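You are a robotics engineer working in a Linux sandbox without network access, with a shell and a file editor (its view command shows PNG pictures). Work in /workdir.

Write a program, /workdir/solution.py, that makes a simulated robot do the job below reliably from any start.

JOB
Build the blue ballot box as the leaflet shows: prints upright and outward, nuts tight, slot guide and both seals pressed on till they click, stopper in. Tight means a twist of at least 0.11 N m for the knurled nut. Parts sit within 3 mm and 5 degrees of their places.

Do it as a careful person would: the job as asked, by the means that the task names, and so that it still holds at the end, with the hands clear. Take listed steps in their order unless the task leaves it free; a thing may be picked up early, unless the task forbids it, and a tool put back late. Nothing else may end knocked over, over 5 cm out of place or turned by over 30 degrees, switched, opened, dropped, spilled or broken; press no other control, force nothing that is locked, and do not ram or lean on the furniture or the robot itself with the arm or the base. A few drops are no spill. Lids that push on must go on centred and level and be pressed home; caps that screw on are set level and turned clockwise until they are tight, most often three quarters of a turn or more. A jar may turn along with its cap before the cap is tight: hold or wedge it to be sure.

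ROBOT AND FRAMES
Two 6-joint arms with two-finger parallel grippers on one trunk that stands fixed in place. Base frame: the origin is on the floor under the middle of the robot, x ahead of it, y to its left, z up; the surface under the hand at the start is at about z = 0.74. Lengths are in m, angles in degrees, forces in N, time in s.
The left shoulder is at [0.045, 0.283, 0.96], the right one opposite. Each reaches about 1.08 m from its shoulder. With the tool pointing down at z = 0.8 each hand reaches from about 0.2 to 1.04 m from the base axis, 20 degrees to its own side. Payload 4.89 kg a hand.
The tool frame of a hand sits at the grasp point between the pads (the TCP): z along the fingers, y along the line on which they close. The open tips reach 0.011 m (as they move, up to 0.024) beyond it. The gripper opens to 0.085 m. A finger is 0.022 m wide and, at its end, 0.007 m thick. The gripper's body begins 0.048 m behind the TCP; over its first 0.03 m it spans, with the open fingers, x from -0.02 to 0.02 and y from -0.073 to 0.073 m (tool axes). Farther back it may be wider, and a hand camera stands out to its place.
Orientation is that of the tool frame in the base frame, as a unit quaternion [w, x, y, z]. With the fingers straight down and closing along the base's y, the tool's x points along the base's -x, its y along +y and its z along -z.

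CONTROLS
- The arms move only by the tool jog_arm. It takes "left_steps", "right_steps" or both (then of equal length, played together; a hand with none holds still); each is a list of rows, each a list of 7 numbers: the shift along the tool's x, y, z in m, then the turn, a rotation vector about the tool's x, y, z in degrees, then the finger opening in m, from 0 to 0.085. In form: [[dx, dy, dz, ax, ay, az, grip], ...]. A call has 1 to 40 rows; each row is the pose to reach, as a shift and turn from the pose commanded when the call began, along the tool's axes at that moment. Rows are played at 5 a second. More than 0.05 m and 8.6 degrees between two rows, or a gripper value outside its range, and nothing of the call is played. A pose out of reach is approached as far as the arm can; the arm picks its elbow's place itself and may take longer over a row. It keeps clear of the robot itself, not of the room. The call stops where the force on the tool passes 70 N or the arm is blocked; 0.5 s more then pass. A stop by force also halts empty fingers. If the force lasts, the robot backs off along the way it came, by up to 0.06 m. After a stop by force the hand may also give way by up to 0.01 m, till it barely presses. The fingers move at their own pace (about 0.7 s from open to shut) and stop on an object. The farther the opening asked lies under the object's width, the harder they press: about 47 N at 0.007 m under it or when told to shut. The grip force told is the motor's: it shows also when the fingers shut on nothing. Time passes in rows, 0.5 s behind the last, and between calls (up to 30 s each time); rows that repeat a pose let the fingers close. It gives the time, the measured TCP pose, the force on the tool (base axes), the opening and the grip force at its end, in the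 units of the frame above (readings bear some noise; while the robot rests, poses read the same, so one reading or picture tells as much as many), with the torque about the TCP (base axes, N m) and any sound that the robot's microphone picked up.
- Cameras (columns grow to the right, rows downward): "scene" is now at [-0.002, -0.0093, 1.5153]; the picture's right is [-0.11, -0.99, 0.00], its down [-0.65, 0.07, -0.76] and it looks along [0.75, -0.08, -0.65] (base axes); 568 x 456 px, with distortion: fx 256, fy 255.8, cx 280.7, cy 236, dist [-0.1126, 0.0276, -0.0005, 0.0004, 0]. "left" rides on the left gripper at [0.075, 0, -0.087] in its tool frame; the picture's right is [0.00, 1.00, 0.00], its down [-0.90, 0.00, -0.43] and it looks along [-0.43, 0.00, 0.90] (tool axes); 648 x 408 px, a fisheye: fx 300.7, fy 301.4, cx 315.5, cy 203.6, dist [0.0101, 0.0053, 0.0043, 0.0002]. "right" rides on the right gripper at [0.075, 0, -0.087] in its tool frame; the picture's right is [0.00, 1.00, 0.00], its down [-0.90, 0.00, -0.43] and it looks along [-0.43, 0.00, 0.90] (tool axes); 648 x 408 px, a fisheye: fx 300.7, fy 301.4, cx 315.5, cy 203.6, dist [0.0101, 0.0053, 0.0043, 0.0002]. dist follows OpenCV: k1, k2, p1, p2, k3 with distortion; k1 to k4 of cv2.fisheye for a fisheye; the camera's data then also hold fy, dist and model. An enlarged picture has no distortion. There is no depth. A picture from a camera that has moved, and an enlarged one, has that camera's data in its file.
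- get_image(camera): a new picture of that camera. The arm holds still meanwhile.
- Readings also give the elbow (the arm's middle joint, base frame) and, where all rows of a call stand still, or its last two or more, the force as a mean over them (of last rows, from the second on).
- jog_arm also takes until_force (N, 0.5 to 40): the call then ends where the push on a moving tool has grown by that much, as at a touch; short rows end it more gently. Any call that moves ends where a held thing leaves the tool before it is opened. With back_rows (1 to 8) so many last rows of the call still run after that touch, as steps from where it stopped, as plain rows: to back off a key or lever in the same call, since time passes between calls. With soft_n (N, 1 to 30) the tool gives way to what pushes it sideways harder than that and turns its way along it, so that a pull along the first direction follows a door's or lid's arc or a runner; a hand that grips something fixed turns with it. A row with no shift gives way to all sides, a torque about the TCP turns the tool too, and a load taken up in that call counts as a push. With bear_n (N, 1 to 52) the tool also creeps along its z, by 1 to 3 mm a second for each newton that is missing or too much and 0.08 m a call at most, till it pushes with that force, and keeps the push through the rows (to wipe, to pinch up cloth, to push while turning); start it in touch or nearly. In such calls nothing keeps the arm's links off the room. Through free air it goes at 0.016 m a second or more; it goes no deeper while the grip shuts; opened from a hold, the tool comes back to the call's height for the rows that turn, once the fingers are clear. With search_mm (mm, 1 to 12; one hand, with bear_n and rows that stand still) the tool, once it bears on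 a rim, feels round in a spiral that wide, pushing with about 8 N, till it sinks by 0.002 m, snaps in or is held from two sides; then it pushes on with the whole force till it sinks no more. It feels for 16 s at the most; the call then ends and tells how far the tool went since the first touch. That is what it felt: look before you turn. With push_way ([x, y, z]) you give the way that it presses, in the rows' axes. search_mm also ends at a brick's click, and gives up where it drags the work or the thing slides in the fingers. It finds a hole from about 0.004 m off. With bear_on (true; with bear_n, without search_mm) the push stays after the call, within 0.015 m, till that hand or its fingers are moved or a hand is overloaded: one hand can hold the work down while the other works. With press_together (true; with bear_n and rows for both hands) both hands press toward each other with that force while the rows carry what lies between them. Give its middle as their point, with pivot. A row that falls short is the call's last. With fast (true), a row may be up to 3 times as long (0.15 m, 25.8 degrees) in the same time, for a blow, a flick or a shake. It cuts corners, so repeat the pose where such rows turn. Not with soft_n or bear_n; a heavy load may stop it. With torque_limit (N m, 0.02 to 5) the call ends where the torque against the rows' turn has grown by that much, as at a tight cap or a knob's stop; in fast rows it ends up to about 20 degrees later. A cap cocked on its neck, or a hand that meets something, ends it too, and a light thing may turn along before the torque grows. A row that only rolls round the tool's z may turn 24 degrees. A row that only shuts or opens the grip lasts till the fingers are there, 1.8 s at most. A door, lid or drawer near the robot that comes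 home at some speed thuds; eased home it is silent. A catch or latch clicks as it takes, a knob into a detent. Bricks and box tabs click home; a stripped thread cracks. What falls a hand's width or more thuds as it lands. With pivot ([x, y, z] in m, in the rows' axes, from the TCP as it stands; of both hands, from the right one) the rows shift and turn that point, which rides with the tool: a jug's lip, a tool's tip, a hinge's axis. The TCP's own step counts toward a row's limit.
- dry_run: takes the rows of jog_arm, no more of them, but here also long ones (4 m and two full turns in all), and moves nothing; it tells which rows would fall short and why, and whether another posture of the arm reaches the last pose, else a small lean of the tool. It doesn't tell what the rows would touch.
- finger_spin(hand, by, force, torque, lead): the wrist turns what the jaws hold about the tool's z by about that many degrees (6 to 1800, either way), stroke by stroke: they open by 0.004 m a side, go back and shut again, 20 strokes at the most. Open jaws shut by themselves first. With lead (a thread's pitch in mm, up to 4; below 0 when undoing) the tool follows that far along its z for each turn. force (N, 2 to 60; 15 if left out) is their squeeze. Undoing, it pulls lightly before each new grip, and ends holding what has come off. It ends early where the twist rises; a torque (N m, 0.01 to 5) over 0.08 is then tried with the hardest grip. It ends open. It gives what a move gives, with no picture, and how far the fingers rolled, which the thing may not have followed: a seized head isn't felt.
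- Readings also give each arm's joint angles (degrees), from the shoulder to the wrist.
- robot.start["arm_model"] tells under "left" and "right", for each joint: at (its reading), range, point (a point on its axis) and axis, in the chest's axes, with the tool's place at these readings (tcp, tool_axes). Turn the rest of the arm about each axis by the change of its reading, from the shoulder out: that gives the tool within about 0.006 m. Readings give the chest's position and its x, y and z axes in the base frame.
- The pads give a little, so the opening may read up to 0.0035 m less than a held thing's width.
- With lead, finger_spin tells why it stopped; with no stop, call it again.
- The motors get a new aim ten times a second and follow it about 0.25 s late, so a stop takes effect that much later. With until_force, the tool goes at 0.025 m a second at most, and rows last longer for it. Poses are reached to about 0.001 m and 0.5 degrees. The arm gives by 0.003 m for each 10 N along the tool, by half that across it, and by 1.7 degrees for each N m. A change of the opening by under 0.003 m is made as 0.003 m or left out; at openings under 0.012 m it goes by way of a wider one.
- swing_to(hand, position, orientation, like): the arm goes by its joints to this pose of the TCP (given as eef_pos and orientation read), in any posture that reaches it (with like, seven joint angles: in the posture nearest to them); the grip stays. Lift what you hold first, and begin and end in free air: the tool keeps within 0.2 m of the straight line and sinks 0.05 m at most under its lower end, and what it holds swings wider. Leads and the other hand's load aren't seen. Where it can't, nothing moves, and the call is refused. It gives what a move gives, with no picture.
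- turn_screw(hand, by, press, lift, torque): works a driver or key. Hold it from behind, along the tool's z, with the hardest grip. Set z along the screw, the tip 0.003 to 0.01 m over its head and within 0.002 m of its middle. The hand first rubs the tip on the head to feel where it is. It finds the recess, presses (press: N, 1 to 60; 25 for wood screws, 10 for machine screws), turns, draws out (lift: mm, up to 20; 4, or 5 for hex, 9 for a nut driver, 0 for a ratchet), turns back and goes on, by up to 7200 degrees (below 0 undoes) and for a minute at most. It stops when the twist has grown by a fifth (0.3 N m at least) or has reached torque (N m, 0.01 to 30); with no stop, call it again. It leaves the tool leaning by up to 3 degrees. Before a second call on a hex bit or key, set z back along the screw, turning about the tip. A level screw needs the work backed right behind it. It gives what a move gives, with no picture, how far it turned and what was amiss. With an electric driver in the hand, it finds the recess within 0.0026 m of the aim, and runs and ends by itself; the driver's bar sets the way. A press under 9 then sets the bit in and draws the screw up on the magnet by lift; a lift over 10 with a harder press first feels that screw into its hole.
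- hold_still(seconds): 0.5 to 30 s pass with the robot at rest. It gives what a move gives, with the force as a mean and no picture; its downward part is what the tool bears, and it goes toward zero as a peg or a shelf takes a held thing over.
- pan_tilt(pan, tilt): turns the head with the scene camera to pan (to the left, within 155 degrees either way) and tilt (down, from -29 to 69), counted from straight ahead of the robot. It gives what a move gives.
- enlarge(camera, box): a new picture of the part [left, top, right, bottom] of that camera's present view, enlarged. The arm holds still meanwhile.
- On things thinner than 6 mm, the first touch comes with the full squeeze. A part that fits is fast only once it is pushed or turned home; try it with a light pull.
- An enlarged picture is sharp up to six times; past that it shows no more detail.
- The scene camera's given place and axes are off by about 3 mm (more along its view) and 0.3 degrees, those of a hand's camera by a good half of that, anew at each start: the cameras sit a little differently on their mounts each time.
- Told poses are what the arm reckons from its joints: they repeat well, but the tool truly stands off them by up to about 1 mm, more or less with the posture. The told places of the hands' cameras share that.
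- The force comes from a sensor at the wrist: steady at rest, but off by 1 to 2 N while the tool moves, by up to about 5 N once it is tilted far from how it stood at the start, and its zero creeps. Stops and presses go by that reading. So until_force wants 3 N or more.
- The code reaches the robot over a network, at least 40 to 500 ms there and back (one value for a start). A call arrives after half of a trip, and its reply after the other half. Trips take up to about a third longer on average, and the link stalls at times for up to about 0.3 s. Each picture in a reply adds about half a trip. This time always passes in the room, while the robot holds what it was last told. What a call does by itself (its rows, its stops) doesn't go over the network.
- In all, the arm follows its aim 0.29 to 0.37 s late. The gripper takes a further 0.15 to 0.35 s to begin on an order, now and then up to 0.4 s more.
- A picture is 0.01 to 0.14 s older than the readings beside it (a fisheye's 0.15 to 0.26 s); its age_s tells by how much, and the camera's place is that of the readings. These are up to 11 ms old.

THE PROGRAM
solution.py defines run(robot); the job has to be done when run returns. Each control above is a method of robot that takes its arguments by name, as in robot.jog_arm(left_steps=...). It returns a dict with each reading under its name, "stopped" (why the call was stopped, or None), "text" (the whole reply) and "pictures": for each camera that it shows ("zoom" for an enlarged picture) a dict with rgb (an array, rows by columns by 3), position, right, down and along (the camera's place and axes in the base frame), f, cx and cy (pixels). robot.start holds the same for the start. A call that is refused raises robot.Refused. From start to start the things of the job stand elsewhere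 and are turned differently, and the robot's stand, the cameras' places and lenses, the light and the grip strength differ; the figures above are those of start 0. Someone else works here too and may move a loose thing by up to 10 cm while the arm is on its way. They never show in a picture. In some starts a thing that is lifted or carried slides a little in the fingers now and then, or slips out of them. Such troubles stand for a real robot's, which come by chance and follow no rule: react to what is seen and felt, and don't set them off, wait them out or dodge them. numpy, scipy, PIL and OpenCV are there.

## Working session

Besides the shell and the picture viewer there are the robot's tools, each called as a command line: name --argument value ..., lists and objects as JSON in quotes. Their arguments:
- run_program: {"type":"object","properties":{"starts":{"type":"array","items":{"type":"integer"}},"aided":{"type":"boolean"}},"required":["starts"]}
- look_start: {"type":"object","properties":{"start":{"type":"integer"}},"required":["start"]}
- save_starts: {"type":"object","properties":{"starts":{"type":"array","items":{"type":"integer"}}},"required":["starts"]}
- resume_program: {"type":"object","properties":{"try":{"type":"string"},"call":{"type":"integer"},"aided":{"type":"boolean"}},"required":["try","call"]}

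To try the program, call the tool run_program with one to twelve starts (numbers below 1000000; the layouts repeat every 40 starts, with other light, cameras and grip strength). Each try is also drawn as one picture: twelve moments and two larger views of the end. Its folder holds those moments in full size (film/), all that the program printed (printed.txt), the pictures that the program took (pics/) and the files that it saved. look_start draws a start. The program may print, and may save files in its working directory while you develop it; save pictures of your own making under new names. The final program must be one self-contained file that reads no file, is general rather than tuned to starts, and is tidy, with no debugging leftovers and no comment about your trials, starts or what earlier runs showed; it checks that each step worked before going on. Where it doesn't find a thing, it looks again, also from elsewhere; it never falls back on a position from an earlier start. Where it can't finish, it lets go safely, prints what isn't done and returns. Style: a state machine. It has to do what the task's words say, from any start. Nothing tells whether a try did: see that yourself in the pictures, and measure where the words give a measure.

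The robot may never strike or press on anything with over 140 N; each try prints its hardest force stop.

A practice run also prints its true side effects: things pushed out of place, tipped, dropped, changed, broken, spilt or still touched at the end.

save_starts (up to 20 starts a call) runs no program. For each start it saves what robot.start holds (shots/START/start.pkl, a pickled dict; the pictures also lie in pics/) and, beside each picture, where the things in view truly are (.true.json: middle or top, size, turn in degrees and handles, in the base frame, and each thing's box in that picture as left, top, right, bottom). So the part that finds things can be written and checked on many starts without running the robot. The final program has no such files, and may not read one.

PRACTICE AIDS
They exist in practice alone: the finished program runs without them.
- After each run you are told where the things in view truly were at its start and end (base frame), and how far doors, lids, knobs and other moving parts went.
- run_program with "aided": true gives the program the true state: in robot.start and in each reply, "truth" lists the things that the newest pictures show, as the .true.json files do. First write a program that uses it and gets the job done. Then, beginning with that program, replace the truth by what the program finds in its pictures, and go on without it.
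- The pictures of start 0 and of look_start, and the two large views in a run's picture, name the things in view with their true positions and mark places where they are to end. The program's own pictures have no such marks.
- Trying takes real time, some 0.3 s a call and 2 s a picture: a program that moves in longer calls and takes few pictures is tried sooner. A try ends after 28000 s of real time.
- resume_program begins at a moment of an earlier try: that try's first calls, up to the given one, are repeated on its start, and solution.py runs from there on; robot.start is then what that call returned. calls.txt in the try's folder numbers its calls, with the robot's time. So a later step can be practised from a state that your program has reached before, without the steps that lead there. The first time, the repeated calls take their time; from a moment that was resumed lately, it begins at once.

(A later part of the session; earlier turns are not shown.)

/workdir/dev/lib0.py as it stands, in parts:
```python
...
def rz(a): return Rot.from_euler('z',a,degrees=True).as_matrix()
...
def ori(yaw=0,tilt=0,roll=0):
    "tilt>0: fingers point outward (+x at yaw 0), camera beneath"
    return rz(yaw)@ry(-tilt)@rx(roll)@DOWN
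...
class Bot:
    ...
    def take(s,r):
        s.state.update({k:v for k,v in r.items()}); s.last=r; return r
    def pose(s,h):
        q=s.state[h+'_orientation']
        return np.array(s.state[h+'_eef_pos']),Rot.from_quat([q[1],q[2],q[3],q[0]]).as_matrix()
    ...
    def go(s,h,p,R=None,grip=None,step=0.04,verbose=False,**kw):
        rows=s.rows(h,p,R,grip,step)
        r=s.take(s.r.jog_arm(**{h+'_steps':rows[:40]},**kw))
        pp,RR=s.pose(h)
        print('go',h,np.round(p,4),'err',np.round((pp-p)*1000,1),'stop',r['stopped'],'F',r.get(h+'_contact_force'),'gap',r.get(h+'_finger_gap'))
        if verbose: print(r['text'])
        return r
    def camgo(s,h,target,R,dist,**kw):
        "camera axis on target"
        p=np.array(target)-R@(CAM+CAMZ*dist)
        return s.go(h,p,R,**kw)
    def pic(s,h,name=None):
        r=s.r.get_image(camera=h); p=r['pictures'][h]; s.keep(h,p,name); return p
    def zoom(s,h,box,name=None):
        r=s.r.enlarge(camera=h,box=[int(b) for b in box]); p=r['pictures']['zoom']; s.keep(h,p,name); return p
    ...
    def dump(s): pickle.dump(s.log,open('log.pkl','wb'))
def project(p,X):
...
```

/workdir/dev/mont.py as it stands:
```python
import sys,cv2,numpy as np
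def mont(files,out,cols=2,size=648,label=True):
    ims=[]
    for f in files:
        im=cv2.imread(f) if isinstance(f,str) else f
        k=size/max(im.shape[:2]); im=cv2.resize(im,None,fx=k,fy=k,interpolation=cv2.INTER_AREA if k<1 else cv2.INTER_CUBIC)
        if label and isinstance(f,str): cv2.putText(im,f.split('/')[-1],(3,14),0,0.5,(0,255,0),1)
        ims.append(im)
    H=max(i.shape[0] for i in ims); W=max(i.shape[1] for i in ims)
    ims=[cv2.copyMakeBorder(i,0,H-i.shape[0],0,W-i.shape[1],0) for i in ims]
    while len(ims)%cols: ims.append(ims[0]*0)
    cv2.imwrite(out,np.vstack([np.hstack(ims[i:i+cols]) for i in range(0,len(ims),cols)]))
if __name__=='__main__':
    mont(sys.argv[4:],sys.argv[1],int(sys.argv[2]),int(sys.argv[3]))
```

run_program --starts '[0]'

```text
start 0: the program ran to its end; ended at 93 s after 59 calls; force stops 0; side effects: bu post0 is still touched; picture: runs/005_start0/film.png
truly, at the start (base frame, m): ballot box base middle [0.918, -0.116, 0.816], turned -83.0 degrees; corner post middle [0.698, 0.254, 0.805], turned -79.0 degrees; corner post middle [0.709, 0.199, 0.805], turned -79.0 degrees; corner post middle [0.719, 0.144, 0.805], turned -79.0 degrees; corner post middle [0.73, 0.089, 0.805], turned -79.0 degrees; window panel middle [0.865, 0.16, 0.803], turned -83.0 degrees; window panel middle [0.901, 0.164, 0.803], turned -83.0 degrees; printed panel middle [0.936, 0.169, 0.803], turned -83.0 degrees; printed panel middle [0.972, 0.173, 0.803], turned -83.0 degrees; ballot box top plate middle [0.972, -0.366, 0.76], turned 89.0 degrees; slot stopper middle [0.946, -0.51, 0.754], turned 1.0 degrees; slot guide middle [0.798, -0.396, 0.749], turned -167.0 degrees; knurled nut middle [0.768, -0.02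, 0.747], turned -22.0 degrees; red seal middle [0.724, -0.271, 0.748], turned 46.0 degrees; knurled nut middle [0.838, -0.272, 0.747], turned 56.0 degrees; red seal middle [0.847, -0.533, 0.748], turned -142.0 degrees
truly, at the end (base frame, m): ballot box base middle [0.918, -0.116, 0.816], turned -83.0 degrees; corner post middle [0.621, 0.064, 1.015], turned -180.0 degrees; corner post middle [0.709, 0.199, 0.805], turned -79.0 degrees; corner post middle [0.719, 0.144, 0.805], turned -79.0 degrees; corner post middle [0.73, 0.089, 0.805], turned -79.0 degrees; window panel middle [0.865, 0.16, 0.803], turned -83.0 degrees; window panel middle [0.901, 0.164, 0.803], turned -83.0 degrees; printed panel middle [0.936, 0.169, 0.803], turned -83.0 degrees; printed panel middle [0.972, 0.173, 0.803], turned -83.0 degrees; ballot box top plate middle [0.972, -0.366, 0.76], turned 89.0 degrees; slot stopper middle [0.946, -0.51, 0.754], turned 1.0 degrees; slot guide middle [0.798, -0.396, 0.749], turned -167.0 degrees; knurled nut middle [0.768, -0.02, 0.747], turned -22.0 degrees; red seal middle [0.724, -0.271, 0.748], turned 46.0 degrees; knurled nut middle [0.838, -0.272, 0.747], turned 56.0 degrees; red seal middle [0.847, -0.533, 0.748], turned -142.0 degrees
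 F [0.5, -0.3, 0.1] gap 0.0122
0.0122
go right [ 0.65 -0.4   1.  ] err [-0.2 -0.4  0.4] stop None F [0.4, 0.2, -0.2] gap 0.0851
go left [0.6 0.2 1.1] err [0.2 0.3 0.8] stop None F [-0.8, -0.3, 1.0] gap 0.0851
go left [0.698 0.254 0.92 ] err [-0.4  1.  -1.3] stop None F [0.3, 0.3, -0.1] gap 0.0506
go left [0.698 0.254 0.855] err [-0.1 -0.2  0.8] stop None F [0.6, 0.0, -0.1] gap 0.0506
go left [0.698 0.254 0.855] err [-0.1 -0.5 -0.1] stop None F [0.3, 0.1, -0.2] gap 0.0221
clock: 78.0
left_eef_pos: [0.6979, 0.2535, 0.8549]
left_orientation: [0.001, -0.097, 0.995, -0.002]
left_contact_force: [0.3, 0.1, -0.2]
left_wrist_torque: [0.02, 0.06, 0.0]
left_finger_gap: 0.0221
left_grasp_force: 46.9
left_joint angles: [2.8, 31.7, 0.0, 93.3, 125.1, 89.8, 13.9]
left_elbow: [0.2831, 0.4018, 1.321]
right_eef_pos: [0.6496, -0.4002, 1.0004]
right_orientation: [0.0, 0.001, 1.0, 0.001]
right_contact_force: [0.3, -0.1, -0.2]
right_wrist_torque: [-0.01, 0.04, -0.01]
right_finger_gap: 0.0851
right_grasp_force: 0.1
right_joint angles: [-11.2, 14.3, 0.0, 95.0, 109.3, 89.9, -11.1]
right_elbow: [0.1639, -0.434, 1.3721]
left joints allow a turn about the tool's z of: [180.0, -160.0]
chest position: [0.0001, -0.0001, 0.96]
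chest axes: [[1.0, 0.0, 0.0], [0.0, 1.0, 0.0], [0.0, 0.0, 1.0]]
head pan, tilt: [-6.3, 40.7]
go left [0.698 0.254 0.92 ] err [-0.3  0.6 -0.3] stop None F [0.5, 0.0, -1.2] gap 0.0221
clock: 82.1
left_eef_pos: [0.6978, 0.2546, 0.9197]
left_orientation: [0.001, -0.092, 0.996, -0.002]
left_contact_force: [0.4, -0.2, -1.2]
left_mean force: [0.26, 0.0, -1.31]
left_wrist_torque: [0.02, 0.04, -0.01]
left_finger_gap: 0.0221
left_grasp_force: 46.8
left_joint angles: [2.7, 27.2, 0.0, 89.5, 116.9, 89.8, 13.3]
left_elbow: [0.2541, 0.4039, 1.3381]
right_eef_pos: [0.6496, -0.4002, 1.0004]
right_orientation: [0.0, 0.001, 1.0, 0.001]
right_contact_force: [0.2, 0.0, -0.1]
right_mean force: [0.29, 0.0, -0.21]
right_wrist_torque: [-0.01, 0.02, 0.0]
right_finger_gap: 0.0851
right_grasp_force: 0.1
right_joint angles: [-11.2, 14.3, 0.0, 95.0, 109.3, 89.9, -11.1]
right_elbow: [0.1639, -0.434, 1.3721]
chest position: [0.0001, -0.0001, 0.96]
chest axes: [[1.0, 0.0, 0.0], [0.0, 1.0, 0.0], [0.0, 0.0, 1.0]]
head pan, tilt: [-6.3, 40.7]
go left [0.65  0.254 1.   ] err [-0.1 -0.1  0.1] stop None F [1.1, 0.1, -1.1] gap 0.0221
go left [0.62 0.1  1.05] err [0.7 0.  0.4] stop None F [-2.2, 1.2, 1.0] gap 0.0221
go right [ 0.62 -0.2   0.93] err [ 0.4 -0.3 -0.6] stop None F [4.4, -1.2, -2.0] gap 0.0851
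```

```bash
cd /workdir; head -20 runs/005_start0/printed.txt | cut -c1-90; f=($(ls runs/005_start0/pics/*_zoom.png)); echo ${#f[@]}; python3 dev/mont.py tmp/a.png 3 480 ${f[@]:6:6} ${f[@]:12:3};  python3 dev/mont.py tmp/b.png 3 480 ${f[0]} ${f[3]} ${f[5]}
```

```text
go right [ 0.68 -0.42  0.95] err [-0.5 -0.4 -0.2] stop None F [0.5, 0.5, 0.5] gap 0.0851
go right [ 0.68 -0.42  0.95] err [ 0.6 -0.5 -0.1] stop None F [0.2, -0.1, 0.2] gap 0.0851
go right [ 0.68 -0.42  0.95] err [-0.4  1.   0. ] stop None F [0.3, 0.1, -0.1] gap 0.0851
go right [ 0.6801 -0.4185  0.9505] err [-0.3 -0.6  0.4] stop None F [0.1, 0.0, 0.3] gap 0.
go right [ 0.6801 -0.4188  0.9512] err [ 0.6  0.3 -0.2] stop None F [0.1, -0.4, 0.2] gap 0
go right [ 0.6817 -0.4175  0.952 ] err [ 0.  -0.3  0.3] stop None F [0.1, -0.3, 0.0] gap 0
go right [ 0.6797 -0.4198  0.9503] err [-0.3  0.3 -0.2] stop None F [0.3, 0.0, 0.3] gap 0.
go right [ 0.68 -0.42  0.95] err [0.5 0.4 0.1] stop None F [0.0, 0.1, 0.3] gap 0.0851
0.0851
go right [ 0.68 -0.42  0.95] err [-0.8 -0.4  0.2] stop None F [0.3, 0.3, 0.3] gap 0.0605
0.0605
go right [ 0.68 -0.42  0.95] err [ 0.5 -0.4 -0.8] stop None F [0.0, 0.1, 0.5] gap 0.0403
0.0403
go right [ 0.68 -0.42  0.95] err [-0.3  0.5  0.2] stop None F [0.4, -0.1, 0.2] gap 0.0224
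0.0224
go right [ 0.68 -0.42  0.95] err [-0.2 -0.3  0.5] stop None F [0.1, -0.3, 0.2] gap 0.0125
0.0125
go right [ 0.68 -0.42  0.95] err [ 0.5  0.2 -0.2] stop None F [0.3, -0.3, 0.2] gap 0.0026
0.0026
go left [0.6 0.2 1.1] err [ 0.   0.2 -0.2] stop None F [-0.7, 0.2, 0.8] gap 0.0851
15
```

View /workdir/tmp/a.png

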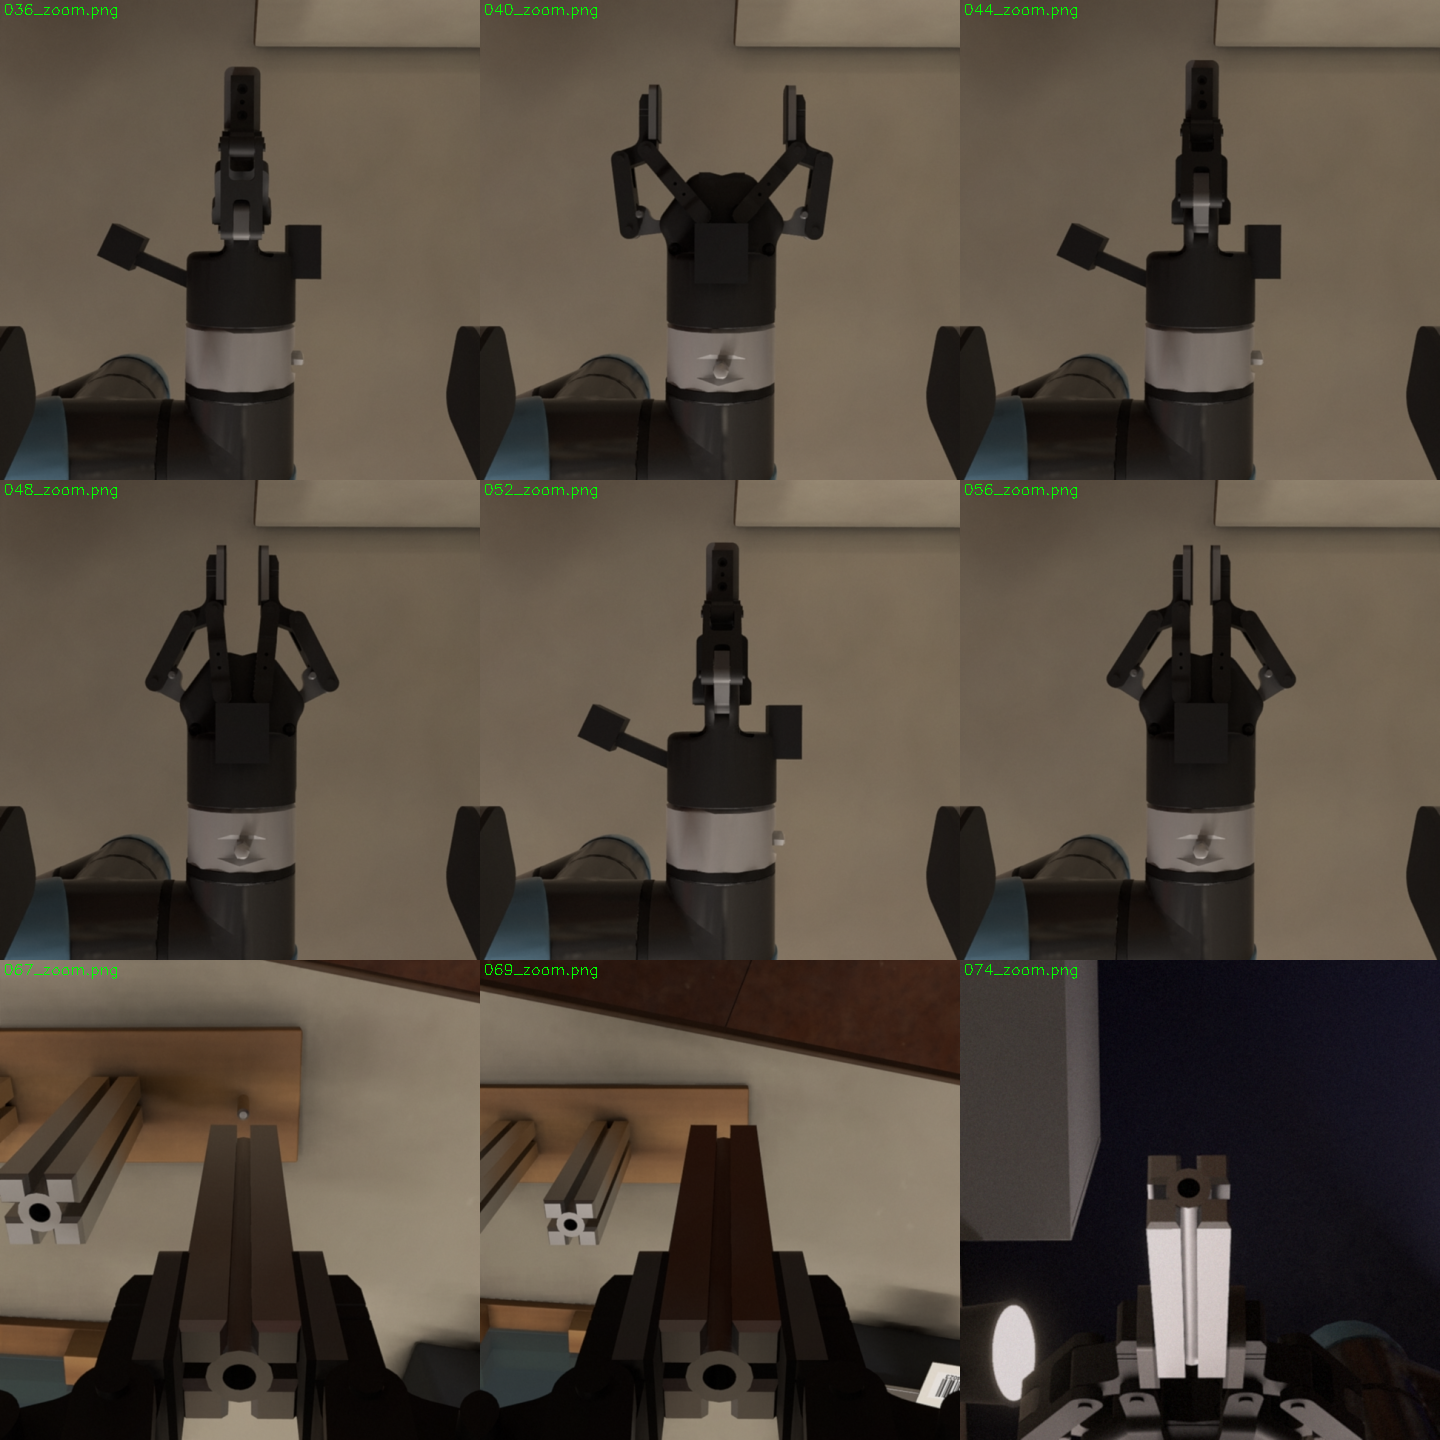

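View /workdir/tmp/b.png

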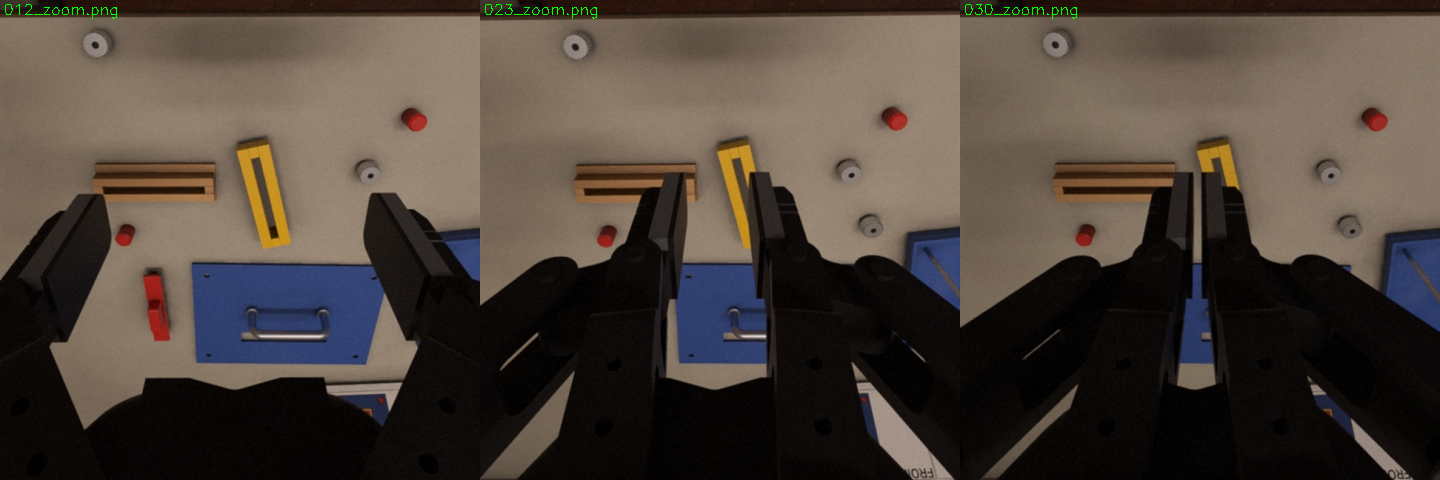

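```bash
cd /workdir; cat > dev/e3.py <<'EOF'
def run(robot):
    b=Bot(robot); h='right'
    np.set_printoptions(precision=2,suppress=True)
    b.go(h,[0.75,-0.3,0.95],ori(0))
    p0,R0=b.pose(h); cmd=np.zeros(3)
    def show(tag):
        p,R=b.pose(h); print(tag,(R0.T@(p-p0)-cmd)*1000,Rot.from_matrix(R0.T@R).as_rotvec(degrees=True),b.state['clock'])
    def mv(d,n=1,rep=0,**kw):
        nonlocal cmd
        rows=[[*(np.array(d)*k/n).tolist(),0,0,0,0.085] for k in range(1,n+1)]; rows+=[rows[-1]]*rep
        b.take(robot.jog_arm(right_steps=rows,**kw)); cmd=cmd+d; show(f'{d} {n} {rep} {kw}')
    for i in range(4): mv([0,0,0])
    b.take(robot.hold_still(seconds=2)); show('hold')
    for i in range(6): mv([0,0,0.001])
    for i in range(4): mv([0,0,0.01],5)
    for i in range(4): mv([0,0,-0.01],2,5)
    for i in range(4): mv([0,0,0.01],2,0,until_force=5)
    for i in range(6): mv([0.0003,0,0])
    for i in range(3): mv([0,0,-0.03])
    # base: push at rim with closed fingers
    b.go(h,[0.80,-0.13,0.95],ori(0),grip=0.0)
    b.go(h,[0.80,-0.13,0.767],ori(0))
    r=b.go(h,[0.835,-0.13,0.767],ori(0),step=0.004,until_force=8,verbose=True)
    b.go(h,[0.79,-0.13,0.8],ori(0)); b.go(h,[0.7,-0.35,1.0],ori(0))
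    h='left'
    b.go(h,[0.65,0.17,0.95],ori(180-10),grip=0.0)
    b.go(h,[0.65,0.17,0.767],ori(180-10))
    r=b.go(h,[0.685,0.17,0.767],ori(180-10),step=0.004,until_force=10)
    b.go(h,[0.65,0.17,0.95],ori(170))
    b.go(h,[0.85,0.30,0.95],ori(97))
    b.go(h,[0.85,0.30,0.767],ori(97))
    r=b.go(h,[0.85,0.225,0.767],ori(97),step=0.004,until_force=10)
    b.go(h,[0.85,0.30,0.767],ori(97))
    b.go(h,[0.85,0.30,0.95],ori(97))
EOF
cat dev/lib0.py dev/e3.py > solution.py
```

```text
(no output)
```

run_program --starts '[0]'

```text
start 0: the program ran to its end; ended at 81 s after 47 calls; force stops 0; side effects: none; picture: runs/006_start0/film.png
truly, at the start (base frame, m): ballot box base middle [0.918, -0.116, 0.816], turned -83.0 degrees; corner post middle [0.698, 0.254, 0.805], turned -79.0 degrees; corner post middle [0.709, 0.199, 0.805], turned -79.0 degrees; corner post middle [0.719, 0.144, 0.805], turned -79.0 degrees; corner post middle [0.73, 0.089, 0.805], turned -79.0 degrees; window panel middle [0.865, 0.16, 0.803], turned -83.0 degrees; window panel middle [0.901, 0.164, 0.803], turned -83.0 degrees; printed panel middle [0.936, 0.169, 0.803], turned -83.0 degrees; printed panel middle [0.972, 0.173, 0.803], turned -83.0 degrees; ballot box top plate middle [0.972, -0.366, 0.76], turned 89.0 degrees; slot stopper middle [0.946, -0.51, 0.754], turned 1.0 degrees; slot guide middle [0.798, -0.396, 0.749], turned -167.0 degrees; knurled nut middle [0.768, -0.02, 0.747], turned -22.0 degrees; red seal middle [0.724, -0.271, 0.748], turned 46.0 degrees; knurled nut middle [0.838, -0.272, 0.747], turned 56.0 degrees; red seal middle [0.847, -0.533, 0.748], turned -142.0 degrees
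truly, at the end (base frame, m): ballot box base middle [0.924, -0.115, 0.816], turned -83.0 degrees; corner post middle [0.698, 0.254, 0.805], turned -79.0 degrees; corner post middle [0.709, 0.199, 0.805], turned -79.0 degrees; corner post middle [0.719, 0.144, 0.805], turned -79.0 degrees; corner post middle [0.73, 0.089, 0.805], turned -79.0 degrees; window panel middle [0.868, 0.115, 0.803], turned -83.0 degrees; window panel middle [0.9, 0.163, 0.803], turned -83.0 degrees; printed panel middle [0.936, 0.167, 0.803], turned -83.0 degrees; printed panel middle [0.972, 0.172, 0.803], turned -83.0 degrees; ballot box top plate middle [0.972, -0.366, 0.76], turned 89.0 degrees; slot stopper middle [0.946, -0.51, 0.754], turned 1.0 degrees; slot guide middle [0.798, -0.396, 0.749], turned -167.0 degrees; knurled nut middle [0.768, -0.02, 0.747], turned -22.0 degrees; red seal middle [0.724, -0.271, 0.748], turned 46.0 degrees; knurled nut middle [0.838, -0.272, 0.747], turned 56.0 degrees; red seal middle [0.847, -0.533, 0.748], turned -142.0 degrees
.0003, 0, 0] 1 0 {} [-0.49  0.4  -0.6 ] [ 0.   -0.11 -0.  ] 43.6
[0.0003, 0, 0] 1 0 {} [-0.79  0.4  -0.5 ] [ 0.   -0.11 -0.  ] 44.8
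[0, 0, -0.03] 1 0 {} [-0.23  0.4  -0.3 ] [ 0.   -0.11 -0.  ] 45.9
[0, 0, -0.03] 1 0 {} [ 0.03  0.2  -0.4 ] [ 0.   -0.11 -0.  ] 47.0
[0, 0, -0.03] 1 0 {} [-0.11  0.4  -0.8 ] [ 0.   -0.11 -0.  ] 48.1
go right [ 0.8  -0.13  0.95] err [ 0.5  0.  -0.3] stop None F [0.1, -0.3, 0.3] gap 0.0
go right [ 0.8  -0.13  0.77] err [ 0.1 -0.2  0. ] stop None F [0.2, 0.0, 0.4] gap 0.0
go right [ 0.83 -0.13  0.77] err [-1.6  0.4 -0.2] stop None F [-4.0, 0.0, 0.6] gap 0.0
clock: 54.7
left_eef_pos: [0.6767, 0.2168, 1.0066]
left_orientation: [-0.001, 0.0, 1.0, 0.0]
left_contact_force: [0.3, 0.1, -0.2]
left_wrist_torque: [-0.01, 0.04, -0.01]
left_finger_gap: 0.0851
left_grasp_force: 0.1
left_joint angles: [6.3, 21.9, 0.0, 83.8, 105.6, 90.0, 6.3]
left_elbow: [0.217, 0.3959, 1.354]
right_eef_pos: [0.8334, -0.1296, 0.7668]
right_orientation: [-0.002, 0.0, 1.0, 0.0]
right_contact_force: [-4.0, 0.0, 0.6]
right_wrist_torque: [0.07, 0.09, 0.01]
right_finger_gap: 0.0
right_grasp_force: 37.0
right_joint angles: [11.2, 58.8, 0.0, 57.1, 115.7, 89.9, 11.2]
right_elbow: [0.4149, -0.342, 1.1798]
right joints allow a turn about the tool's z of: [160.0, -180.0]
chest position: [-0.0, -0.0001, 0.96]
chest axes: [[1.0, 0.0, 0.0001], [0.0, 1.0, 0.0], [-0.0001, 0.0, 1.0]]
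head pan, tilt: [-6.3, 40.7]
go right [ 0.79 -0.13  0.8 ] err [ 1.6 -0.5 -0.4] stop None F [0.5, -0.3, -0.7] gap 0.0
go right [ 0.7  -0.35  1.  ] err [-1.  -0.3  0. ] stop None F [0.4, 0.2, -0.1] gap 0.0
go left [0.65 0.17 0.95] err [1.4 2.3 1.5] stop None F [0.5, -0.2, -0.2] gap 0.0
go left [0.65 0.17 0.77] err [  1.    4.3 147.2] stop None F [0.3, 0.1, 0.0] gap 0.0
go left [0.69 0.17 0.77] err [-24.4   5.1 108.8] stop None F [0.5, -0.4, 0.1] gap 0.0
go left [0.65 0.17 0.95] err [  9.6   6.2 -63.6] stop None F [0.0, -0.3, -0.7] gap 0.0
go left [0.85 0.3  0.95] err [ 0.1 -0.6 -0.7] stop None F [0.3, -0.4, -0.3] gap 0.0
go left [0.85 0.3  0.77] err [ 2.1 -1.   4. ] stop None F [0.7, -0.6, 8.9] gap 0.0
go left [0.85 0.23 0.77] err [ 1.8 24.2  2.6] stop stopped in row 16 (left hand): the force on the tool changed by as much as was asked; the commanded pose now lies on the row's line, as far along as the tool got F [0.0, -0.4, 1.8] gap 0.0
go left [0.85 0.3  0.77] err [-0.2  1.2  0.6] stop None F [0.1, -0.4, -0.5] gap 0.0
go left [0.85 0.3  0.95] err [ 0.2 -0.8 -0.3] stop None F [0.2, 0.2, -1.0] gap 0.0
```

```bash
cd /workdir; head -33 runs/006_start0/printed.txt | cut -c1-100; tail -10 runs/006_start0/calls.txt
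```

```text
go right [ 0.75 -0.3   0.95] err [-0.5 -0.3 -0.7] stop None F [0.0, -0.1, 0.4] gap 0.0851
[0, 0, 0] 1 0 {} [ 0.1 -0.1 -0.9] [ 0.   -0.11  0.11] 2.7
[0, 0, 0] 1 0 {} [ 0.1 -0.1 -0.9] [ 0.   -0.11  0.11] 3.9
[0, 0, 0] 1 0 {} [ 0.1 -0.1 -0.9] [ 0.   -0.11  0.11] 5.0
[0, 0, 0] 1 0 {} [ 0.1 -0.1 -0.9] [ 0.   -0.11  0.11] 6.1
hold [ 0.1 -0.1 -0.9] [ 0.   -0.11  0.11] 8.8
[0, 0, 0.001] 1 0 {} [ 0.3 -0.1 -1. ] [ 0.   -0.11 -0.  ] 9.9
[0, 0, 0.001] 1 0 {} [-0.1 -0.3 -0.8] [ 0.   -0.11 -0.  ] 11.1
[0, 0, 0.001] 1 0 {} [-0.1 -0.1 -0.8] [ 0.   -0.11 -0.  ] 12.2
[0, 0, 0.001] 1 0 {} [-0.11 -0.1  -0.7 ] [ 0.   -0.11 -0.  ] 13.3
[0, 0, 0.001] 1 0 {} [-0.01 -0.3  -1.  ] [ 0.   -0.11 -0.  ] 14.5
[0, 0, 0.001] 1 0 {} [-0.21 -0.3  -0.9 ] [ 0.   -0.11 -0.  ] 15.6
[0, 0, 0.01] 5 0 {} [-0.63 -0.   -0.3 ] [ 0.   -0.11 -0.  ] 17.6
[0, 0, 0.01] 5 0 {} [-0.65 -0.   -0.7 ] [ 0.   -0.11 -0.  ] 19.5
[0, 0, 0.01] 5 0 {} [-0.97 -0.1  -0.7 ] [ 0.   -0.11 -0.  ] 21.4
[0, 0, 0.01] 5 0 {} [-0.59 -0.2  -0.1 ] [ 0.   -0.11 -0.  ] 23.4
[0, 0, -0.01] 2 5 {} [-0.57  0.1  -0.8 ] [ 0.   -0.11 -0.  ] 25.7
[0, 0, -0.01] 2 5 {} [-0.55 -0.   -0.5 ] [ 0.   -0.11 -0.  ] 28.1
[0, 0, -0.01] 2 5 {} [-0.53 -0.   -0.4 ] [ 0.   -0.11 -0.  ] 30.5
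[0, 0, -0.01] 2 5 {} [-0.51  0.1  -0.5 ] [ 0.   -0.11 -0.  ] 32.9
[0, 0, 0.01] 2 0 {'until_force': 5} [-0.33  0.2  -0.4 ] [ 0.   -0.11 -0.  ] 34.1
[0, 0, 0.01] 2 0 {'until_force': 5} [-0.55  0.1  -0.7 ] [ 0.   -0.11 -0.  ] 35.5
[0, 0, 0.01] 2 0 {'until_force': 5} [-0.67  0.2  -0.9 ] [ 0.   -0.11 -0.  ] 36.8
[0, 0, 0.01] 2 0 {'until_force': 5} [-0.59  0.1  -0.6 ] [ 0.   -0.11 -0.  ] 38.1
[0.0003, 0, 0] 1 0 {} [-0.89  0.1  -0.7 ] [ 0.   -0.11 -0.  ] 39.2
[0.0003, 0, 0] 1 0 {} [-0.49  0.1  -0.7 ] [ 0.   -0.11 -0.  ] 40.3
[0.0003, 0, 0] 1 0 {} [-0.79  0.   -0.5 ] [ 0.   -0.11 -0.  ] 41.4
[0.0003, 0, 0] 1 0 {} [-1.09  0.   -0.5 ] [ 0.   -0.11 -0.  ] 42.5
[0.0003, 0, 0] 1 0 {} [-0.49  0.4  -0.6 ] [ 0.   -0.11 -0.  ] 43.6
[0.0003, 0, 0] 1 0 {} [-0.79  0.4  -0.5 ] [ 0.   -0.11 -0.  ] 44.8
[0, 0, -0.03] 1 0 {} [-0.23  0.4  -0.3 ] [ 0.   -0.11 -0.  ] 45.9
[0, 0, -0.03] 1 0 {} [ 0.03  0.2  -0.4 ] [ 0.   -0.11 -0.  ] 47.0
[0, 0, -0.03] 1 0 {} [-0.11  0.4  -0.8 ] [ 0.   -0.11 -0.  ] 48.1
38 58.5 s jog_arm
39 63.8 s jog_arm
40 65.1 s jog_arm
41 68.2 s jog_arm
42 69.3 s jog_arm
43 72.0 s jog_arm
44 73.9 s jog_arm
45 77.7 s jog_arm
46 79.2 s jog_arm
47 81.0 s jog_arm
```

```bash
cd /workdir; cat > dev/e4.py <<'EOF'
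def run(robot):
    b=Bot(robot)
    def look(h,target,R,dist,half,name):
        b.camgo(h,target,R,dist)
        b.zoom(h,[315-half,204-half,315+half,204+half],name)
    h='left'
    b.go(h,[0.85,0.27,0.97],ori(-83),grip=0.0)
    look(h,[0.918,0.205,0.768],ori(-83,25),0.22,75,'rackslot')
    look(h,[0.918,0.205,0.768],ori(-83,0),0.26,75,'rackslot')
    b.go(h,[0.84,0.26,0.95],ori(-83),grip=0.0)
    b.go(h,[0.84,0.26,0.766],ori(-83))
    r=b.go(h,[0.844,0.222,0.766],ori(-83),step=0.004,until_force=15)
    b.go(h,[0.84,0.26,0.766],ori(-83))
    b.go(h,[0.84,0.26,0.95],ori(-83))
    b.go(h,[0.65,0.17,0.95],ori(11),grip=0.0)
    b.go(h,[0.65,0.17,0.766],ori(11))
    r=b.go(h,[0.69,0.178,0.766],ori(11),step=0.004,until_force=15)
    b.go(h,[0.65,0.17,0.766],ori(11))
    b.go(h,[0.65,0.17,0.95],ori(11))
    # calibration views: roll about the tool axis over the top plate and base
    h='right'
    b.go(h,[0.85,-0.36,0.99],ori(0))
    for yaw in(0,70,140,70,0,-70,-140):
        b.go(h,[0.88,-0.36,0.97],ori(yaw))
        b.pic(h,f'cal{yaw}')
    b.dump()
EOF
cat dev/lib0.py dev/e4.py > solution.py
```

```text
(no output)
```

run_program --starts '[0]'

```text
start 0: the program ran to its end; ended at 49 s after 30 calls; force stops 0; side effects: none; picture: runs/007_start0/film.png
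truly, at the start (base frame, m): ballot box base middle [0.918, -0.116, 0.816], turned -83.0 degrees; corner post middle [0.698, 0.254, 0.805], turned -79.0 degrees; corner post middle [0.709, 0.199, 0.805], turned -79.0 degrees; corner post middle [0.719, 0.144, 0.805], turned -79.0 degrees; corner post middle [0.73, 0.089, 0.805], turned -79.0 degrees; window panel middle [0.865, 0.16, 0.803], turned -83.0 degrees; window panel middle [0.901, 0.164, 0.803], turned -83.0 degrees; printed panel middle [0.936, 0.169, 0.803], turned -83.0 degrees; printed panel middle [0.972, 0.173, 0.803], turned -83.0 degrees; ballot box top plate middle [0.972, -0.366, 0.76], turned 89.0 degrees; slot stopper middle [0.946, -0.51, 0.754], turned 1.0 degrees; slot guide middle [0.798, -0.396, 0.749], turned -167.0 degrees; knurled nut middle [0.768, -0.02, 0.747], turned -22.0 degrees; red seal middle [0.724, -0.271, 0.748], turned 46.0 degrees; knurled nut middle [0.838, -0.272, 0.747], turned 56.0 degrees; red seal middle [0.847, -0.533, 0.748], turned -142.0 degrees
truly, at the end (base frame, m): ballot box base middle [0.918, -0.116, 0.816], turned -83.0 degrees; corner post middle [0.699, 0.254, 0.805], turned -79.0 degrees; corner post middle [0.709, 0.199, 0.805], turned -77.0 degrees; corner post middle [0.72, 0.144, 0.805], turned -79.0 degrees; corner post middle [0.73, 0.089, 0.805], turned -79.0 degrees; window panel middle [0.868, 0.132, 0.803], turned -84.0 degrees; window panel middle [0.901, 0.163, 0.803], turned -83.0 degrees; printed panel middle [0.936, 0.169, 0.803], turned -83.0 degrees; printed panel middle [0.972, 0.173, 0.803], turned -83.0 degrees; ballot box top plate middle [0.972, -0.366, 0.76], turned 89.0 degrees; slot stopper middle [0.946, -0.51, 0.754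], turned 1.0 degrees; slot guide middle [0.798, -0.396, 0.749], turned -167.0 degrees; knurled nut middle [0.768, -0.02, 0.747], turned -22.0 degrees; red seal middle [0.724, -0.271, 0.748], turned 46.0 degrees; knurled nut middle [0.838, -0.272, 0.747], turned 56.0 degrees; red seal middle [0.847, -0.533, 0.748], turned -142.0 degrees
go left [0.85 0.27 0.97] err [ 0.2  0.  -0.3] stop None F [0.2, 0.2, 0.2] gap 0.0
go left [0.9101 0.2695 0.8609] err [-0.2 -0.4  0.3] stop None F [-1.1, 0.9, 0.8] gap 0.0
go left [0.9135 0.2415 0.9157] err [0.9 0.5 0.6] stop None F [-0.3, -0.1, -0.3] gap 0.0
go left [0.84 0.26 0.95] err [-0.4  0.1 -1. ] stop None F [0.1, -0.1, -0.2] gap 0.0
go left [0.84  0.26  0.766] err [ 1.9 -0.4  6. ] stop None F [0.0, -0.5, 11.3] gap 0.0
go left [0.844 0.222 0.766] err [ 0.4 10.8  5.7] stop stopped in row 10 (left hand): the force on the tool changed by as much as was asked; the commanded pose now lies on the row's line, as far along as the tool got F [-0.1, -0.7, 2.2] gap 0.0
go left [0.84  0.26  0.766] err [1.1 0.  2.6] stop None F [0.0, 2.1, 7.1] gap 0.0
go left [0.84 0.26 0.95] err [ 0.7 -3.  -3.2] stop None F [0.0, 0.0, -0.5] gap 0.0
go left [0.65 0.17 0.95] err [-0.3  0.5  0.3] stop None F [-0.1, 0.3, 0.1] gap 0.0
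go left [0.65  0.17  0.766] err [ 2.9 -0.7  8.3] stop None F [0.2, 0.9, 18.4] gap 0.0
go left [0.69  0.178 0.766] err [-16.8  -5.3   9.1] stop stopped in row 8 (left hand): the force on the tool changed by as much as was asked; the commanded pose now lies on the row's line, as far along as the tool got F [-1.2, -0.7, 2.8] gap 0.0
go left [0.65  0.17  0.766] err [3.1 0.1 9.1] stop None F [1.9, -0.5, 18.2] gap 0.0
go left [0.65 0.17 0.95] err [ 1.6  2.1 -8.7] stop None F [0.4, 0.1, -0.7] gap 0.0
go right [ 0.85 -0.36  0.99] err [-0.5  0.2  0.2] stop None F [0.0, -0.1, 0.2] gap 0.0851
go right [ 0.88 -0.36  0.97] err [ 0.3 -0.6 -0.4] stop None F [0.5, 0.1, 0.2] gap 0.0851
go right [ 0.88 -0.36  0.97] err [ 0.3 -0.3  1. ] stop None F [0.2, 0.1, -0.2] gap 0.0851
go right [ 0.88 -0.36  0.97] err [-0.1  0.2 -0.7] stop None F [0.2, -0.2, 0.3] gap 0.0851
go right [ 0.88 -0.36  0.97] err [-0.3  0.4  0.6] stop None F [0.0, -0.4, 0.0] gap 0.0851
go right [ 0.88 -0.36  0.97] err [ 0.   0.3 -0.5] stop None F [0.0, -0.4, 0.1] gap 0.0851
go right [ 0.88 -0.36  0.97] err [-0.3 -0.4 -0.4] stop None F [0.5, -0.2, -0.2] gap 0.0851
go right [ 0.88 -0.36  0.97] err [ 0.2 -0.5  0.3] stop None F [0.2, -0.4, 0.3] gap 0.0851
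```

```bash
cd /workdir; f=($(ls runs/007_start0/pics/*_zoom.png)); python3 dev/mont.py tmp/a.png 2 648 ${f[@]}
```

```text
(no output)
```

View /workdir/tmp/a.png

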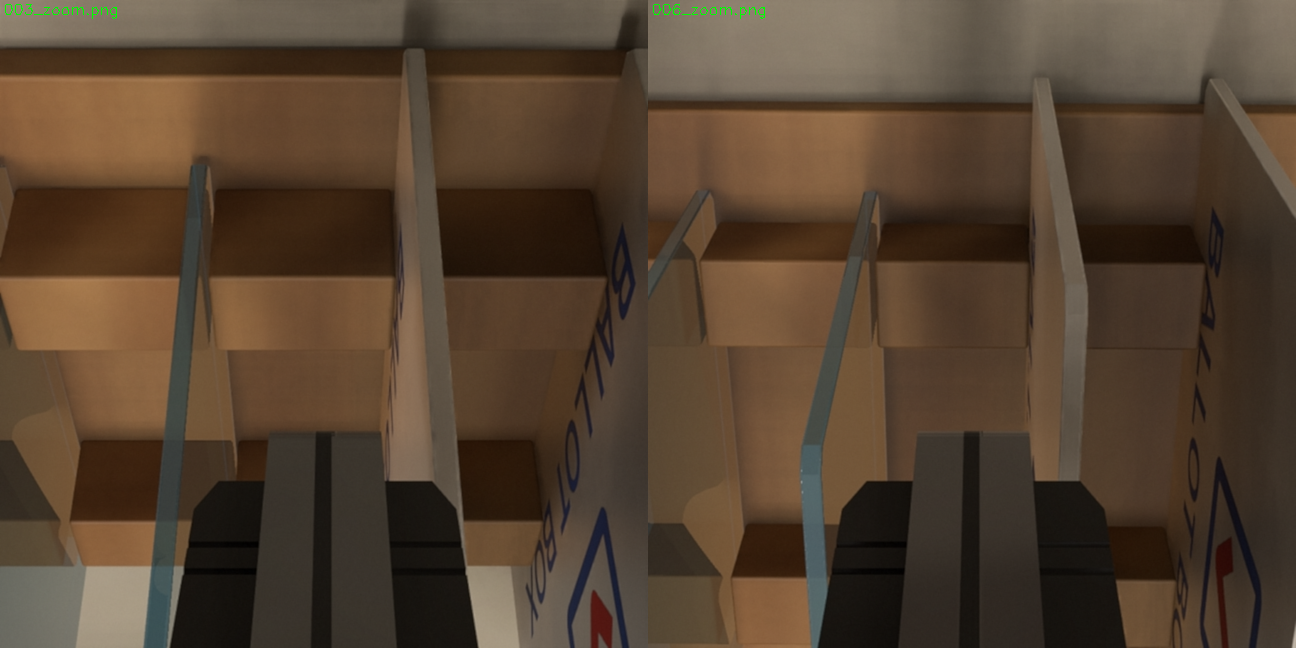

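```bash
cd /workdir; cat > dev/meas.py <<'EOF'
import pickle,numpy as np,cv2
np.set_printoptions(precision=4,suppress=True,linewidth=200)
def load(run): return pickle.load(open(f'/workdir/runs/{run}/log.pkl','rb'))
def ray(p,u,v):
    d=p['right']*(u-p['cx'])/p['f']+p['down']*(v-p['cy'])/p['f']+p['along']; return d/np.linalg.norm(d)
def onz(p,u,v,z):
    d=ray(p,u,v); return p['position']+d*(z-p['position'][2])/d[2]
def ortho(p,c,yaw,z,w,h,res=0.0002,grid=0.01):
    from lib0 import project,rz
    xs=np.arange(-w/2,w/2,res); ys=np.arange(h/2,-h/2,-res)
    X,Y=np.meshgrid(xs,ys); P=np.stack([X,Y,0*X],-1).reshape(-1,3)@rz(yaw).T+[c[0],c[1],z]
    uv=project(p,P).reshape(*X.shape,2).astype(np.float32)
    im=cv2.remap(p['rgb'][...,::-1].copy(),uv[...,0],uv[...,1],cv2.INTER_LINEAR)
    im=np.clip(im*1.6,0,255).astype(np.uint8)
    for x in np.arange(-np.floor(w/2/grid),np.floor(w/2/grid)+1)*grid:
        u=int(round((x+w/2)/res)); 
        for y in np.arange(-np.floor(h/2/grid),np.floor(h/2/grid)+1)*grid:
            v=int(round((h/2-y)/res)); cv2.drawMarker(im,(u,v),(0,0,255) if abs(x)<1e-6 or abs(y)<1e-6 else (0,255,0),cv2.MARKER_CROSS,4)
    return im
EOF
cd dev; python3 - <<'EOF'
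from meas import *
from lib0 import rz
L=load('004_start0')
loc=lambda X,c,yaw:(rz(yaw).T@(X-np.array(c)))*1000
c=[0.918,0.1665,0.74]
p=L[-1]  # rack side view 044
print('rack board top corners',[loc(onz(p,u-1296,v-648,0.748),c,-83) for u,v in[(1400,738),(1846,738),(1500,1030)]])
print('rack board bottom',[loc(onz(p,u-1296,v-648,0.74),c,-83) for u,v in[(1402,727),(1844,727)]])
for z in(0.768,0.77,0.773): print('blocks',z,[loc(onz(p,u-1296,v-648,z),c,-83) for u,v in[(1400,837),(1407,882),(1845,837),(1475,837),(1562,837),(1575,837),(1500,999),(1500,1030)]])
print('blocks foot',[loc(onz(p,u-1296,v-648,0.748),c,-83) for u,v in[(1410,803),(1835,803),(1500,963)]])
p=L[-2]
print('rack board top corners',[loc(onz(p,u-648,v-648,0.748),c,-83) for u,v in[(772,803),(1104,706),(1136,897)]])
L3=load('003_start0') if False else None
import json
from PIL import Image
p=json.load(open('/workdir/runs/003_start0/pics/005_zoom.json')); p={k:(np.array(v) if isinstance(v,list) else v) for k,v in p.items()}
print('holder',[loc(onz(p,u,v,0.75),[0.714,0.1715,0.74],-79) for u,v in[(160,92),(519,24),(530,120)]])
p=L[6]
print('top',[loc(onz(p,u,v-648,0.744),[0.972,-0.366,0.74],89) for u,v in[(38,768),(605,781),(521,1085),(109,1079),(87,806),(555,816),(136,1057),(496,1062),(208,994),(427,997),(424,1023),(211,1020),(225,928),(414,931)]])
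EOF
```

```text
rack board top corners [array([-76.2591, -72.3474,   8.    ]), array([-76.0901,  74.0011,   8.    ]), array([ 71.0381, -55.6554,   8.    ])]
rack board bottom [array([-75.8473, -73.3254,   0.    ]), array([-75.6685,  74.9504,   0.    ])]
blocks 0.768 [array([-51.1386, -73.3983,  28.    ]), array([-31.9507, -74.7436,  28.    ]), array([-51.0431,  74.6989,  28.    ]), array([-51.1225, -48.3949,  28.    ]), array([-51.1038, -19.4129,  28.    ]), array([-51.101 , -15.0843,  28.    ]), array([ 28.4128, -48.797 ,  28.    ]), array([ 47.6043, -50.9043,  28.    ])]
blocks 0.77 [array([-52.5872, -72.7193,  30.    ]), array([-33.5731, -74.0525,  30.    ]), array([-52.4925,  74.0358,  30.    ]), array([-52.5712, -47.9425,  30.    ]), array([-52.5527, -19.2232,  30.    ]), array([-52.5499, -14.9338,  30.    ]), array([ 26.2433, -48.341 ,  30.    ]), array([ 45.261 , -50.4292,  30.    ])]
blocks 0.773 [array([-54.76  , -71.7009,  33.    ]), array([-36.0068, -73.0157,  33.    ]), array([-54.6667,  73.0411,  33.    ]), array([-54.7443, -47.264 ,  33.    ]), array([-54.726 , -18.9386,  33.    ]), array([-54.7233, -14.708 ,  33.    ]), array([ 22.9891, -47.6569,  33.    ]), array([ 41.7459, -49.7165,  33.    ])]
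blocks foot [array([-51.1676, -73.8051,   8.    ]), array([-51.0438,  75.0288,   8.    ]), array([ 27.8205, -50.91  ,   8.    ])]
rack board top corners [array([ 70.8946, -77.3093,   8.    ]), array([-76.0731, -75.144 ,   8.    ]), array([-74.9159,  15.9682,   8.    ])]
holder [array([107.2267, -31.7897,  10.    ]), array([-108.8701,  -30.4587,   10.    ]), array([-108.5342,   28.199 ,   10.    ])]
top [array([-108.4401,   80.1412,    4.    ]), array([102.0962,  79.8322,   4.    ]), array([101.447 , -78.8769,   4.    ]), array([-109.2059,  -79.4154,    4.    ]), array([-93.0905,  65.8597,   4.    ]), array([86.5188, 65.767 ,  4.    ]), array([-93.2297, -63.8844,   4.    ]), array([ 85.8904, -63.1848,   4.    ]), array([-54.2574, -23.6662,   4.    ]), array([ 46.9727, -23.1399,   4.    ]), array([ 47.274 , -38.7749,   4.    ]), array([-54.1072, -39.2105,   4.    ]), array([-44.0126,  12.2818,   4.    ]), array([37.3957, 12.5726,  4.    ])]
```

```bash
cd /workdir; cat > dev/e5.py <<'EOF'
def run(robot):
    b=Bot(robot)
    h='left'
    def L(x,y,z): return rz(-83)@[x,y,0]+np.array([0.918,0.1665,z])
    R=ori(-83,30)
    b.go(h,L(-0.12,-0.06,0.95),R,grip=0.0)
    b.go(h,L(-0.11,-0.06,0.769),R)
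    b.go(h,L(-0.075,-0.06,0.769),R,step=0.003,until_force=25); print(b.last['text'][:200])
    b.go(h,L(-0.11,-0.06,0.78),R)
    b.go(h,L(-0.12,-0.06,0.95),R)
    def L(x,y,z): return rz(-79)@[x,y,0]+np.array([0.714,0.1715,z])
    R=ori(-79,30)
    b.go(h,L(-0.15,0,0.95),R)
    b.go(h,L(-0.145,0,0.769),R)
    b.go(h,L(-0.11,0,0.769),R,step=0.003,until_force=25); print(b.last['text'][:200])
    b.go(h,L(-0.145,0,0.78),R)
    b.go(h,L(-0.15,0,0.95),R)
EOF
cat dev/lib0.py dev/e5.py > solution.py; cd dev; python3 - <<'EOF'
from meas import *
from lib0 import project
L=load('005_start0')
out=[]
for name,ax in[('grip0.085_0',0),('grip0.085_90',1),('grip0.012_90',1)]:
    p=[q for q in L if q['name']==name][0]; t,R=p['other']
    res=0.0004; xs=np.arange(-0.11,0.11,res); zs=np.arange(-0.2,0.04,res)
    X,Z=np.meshgrid(xs,zs); P=t+X.reshape(-1,1)*R[:,ax]+Z.reshape(-1,1)*R[:,2]
    uv=project(p,P).reshape(*X.shape,2).astype(np.float32)
    im=cv2.remap(p['rgb'][...,::-1].copy(),uv[...,0],uv[...,1],cv2.INTER_LINEAR); im=np.clip(im*2.0,0,255).astype(np.uint8)
    for x in np.arange(-10,11):
        for z in np.arange(-20,4):
            cv2.drawMarker(im,(int(round((x*.01+.11)/res)),int(round((z*.01+.2)/res))),(0,0,255) if x%5==0 and z%5==0 else (0,255,0),cv2.MARKER_CROSS,6 if x%5==0 and z%5==0 else 2)
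    out.append(im)
cv2.imwrite('../tmp/a.png',np.hstack(out))
EOF
```

```text
(no output)
```

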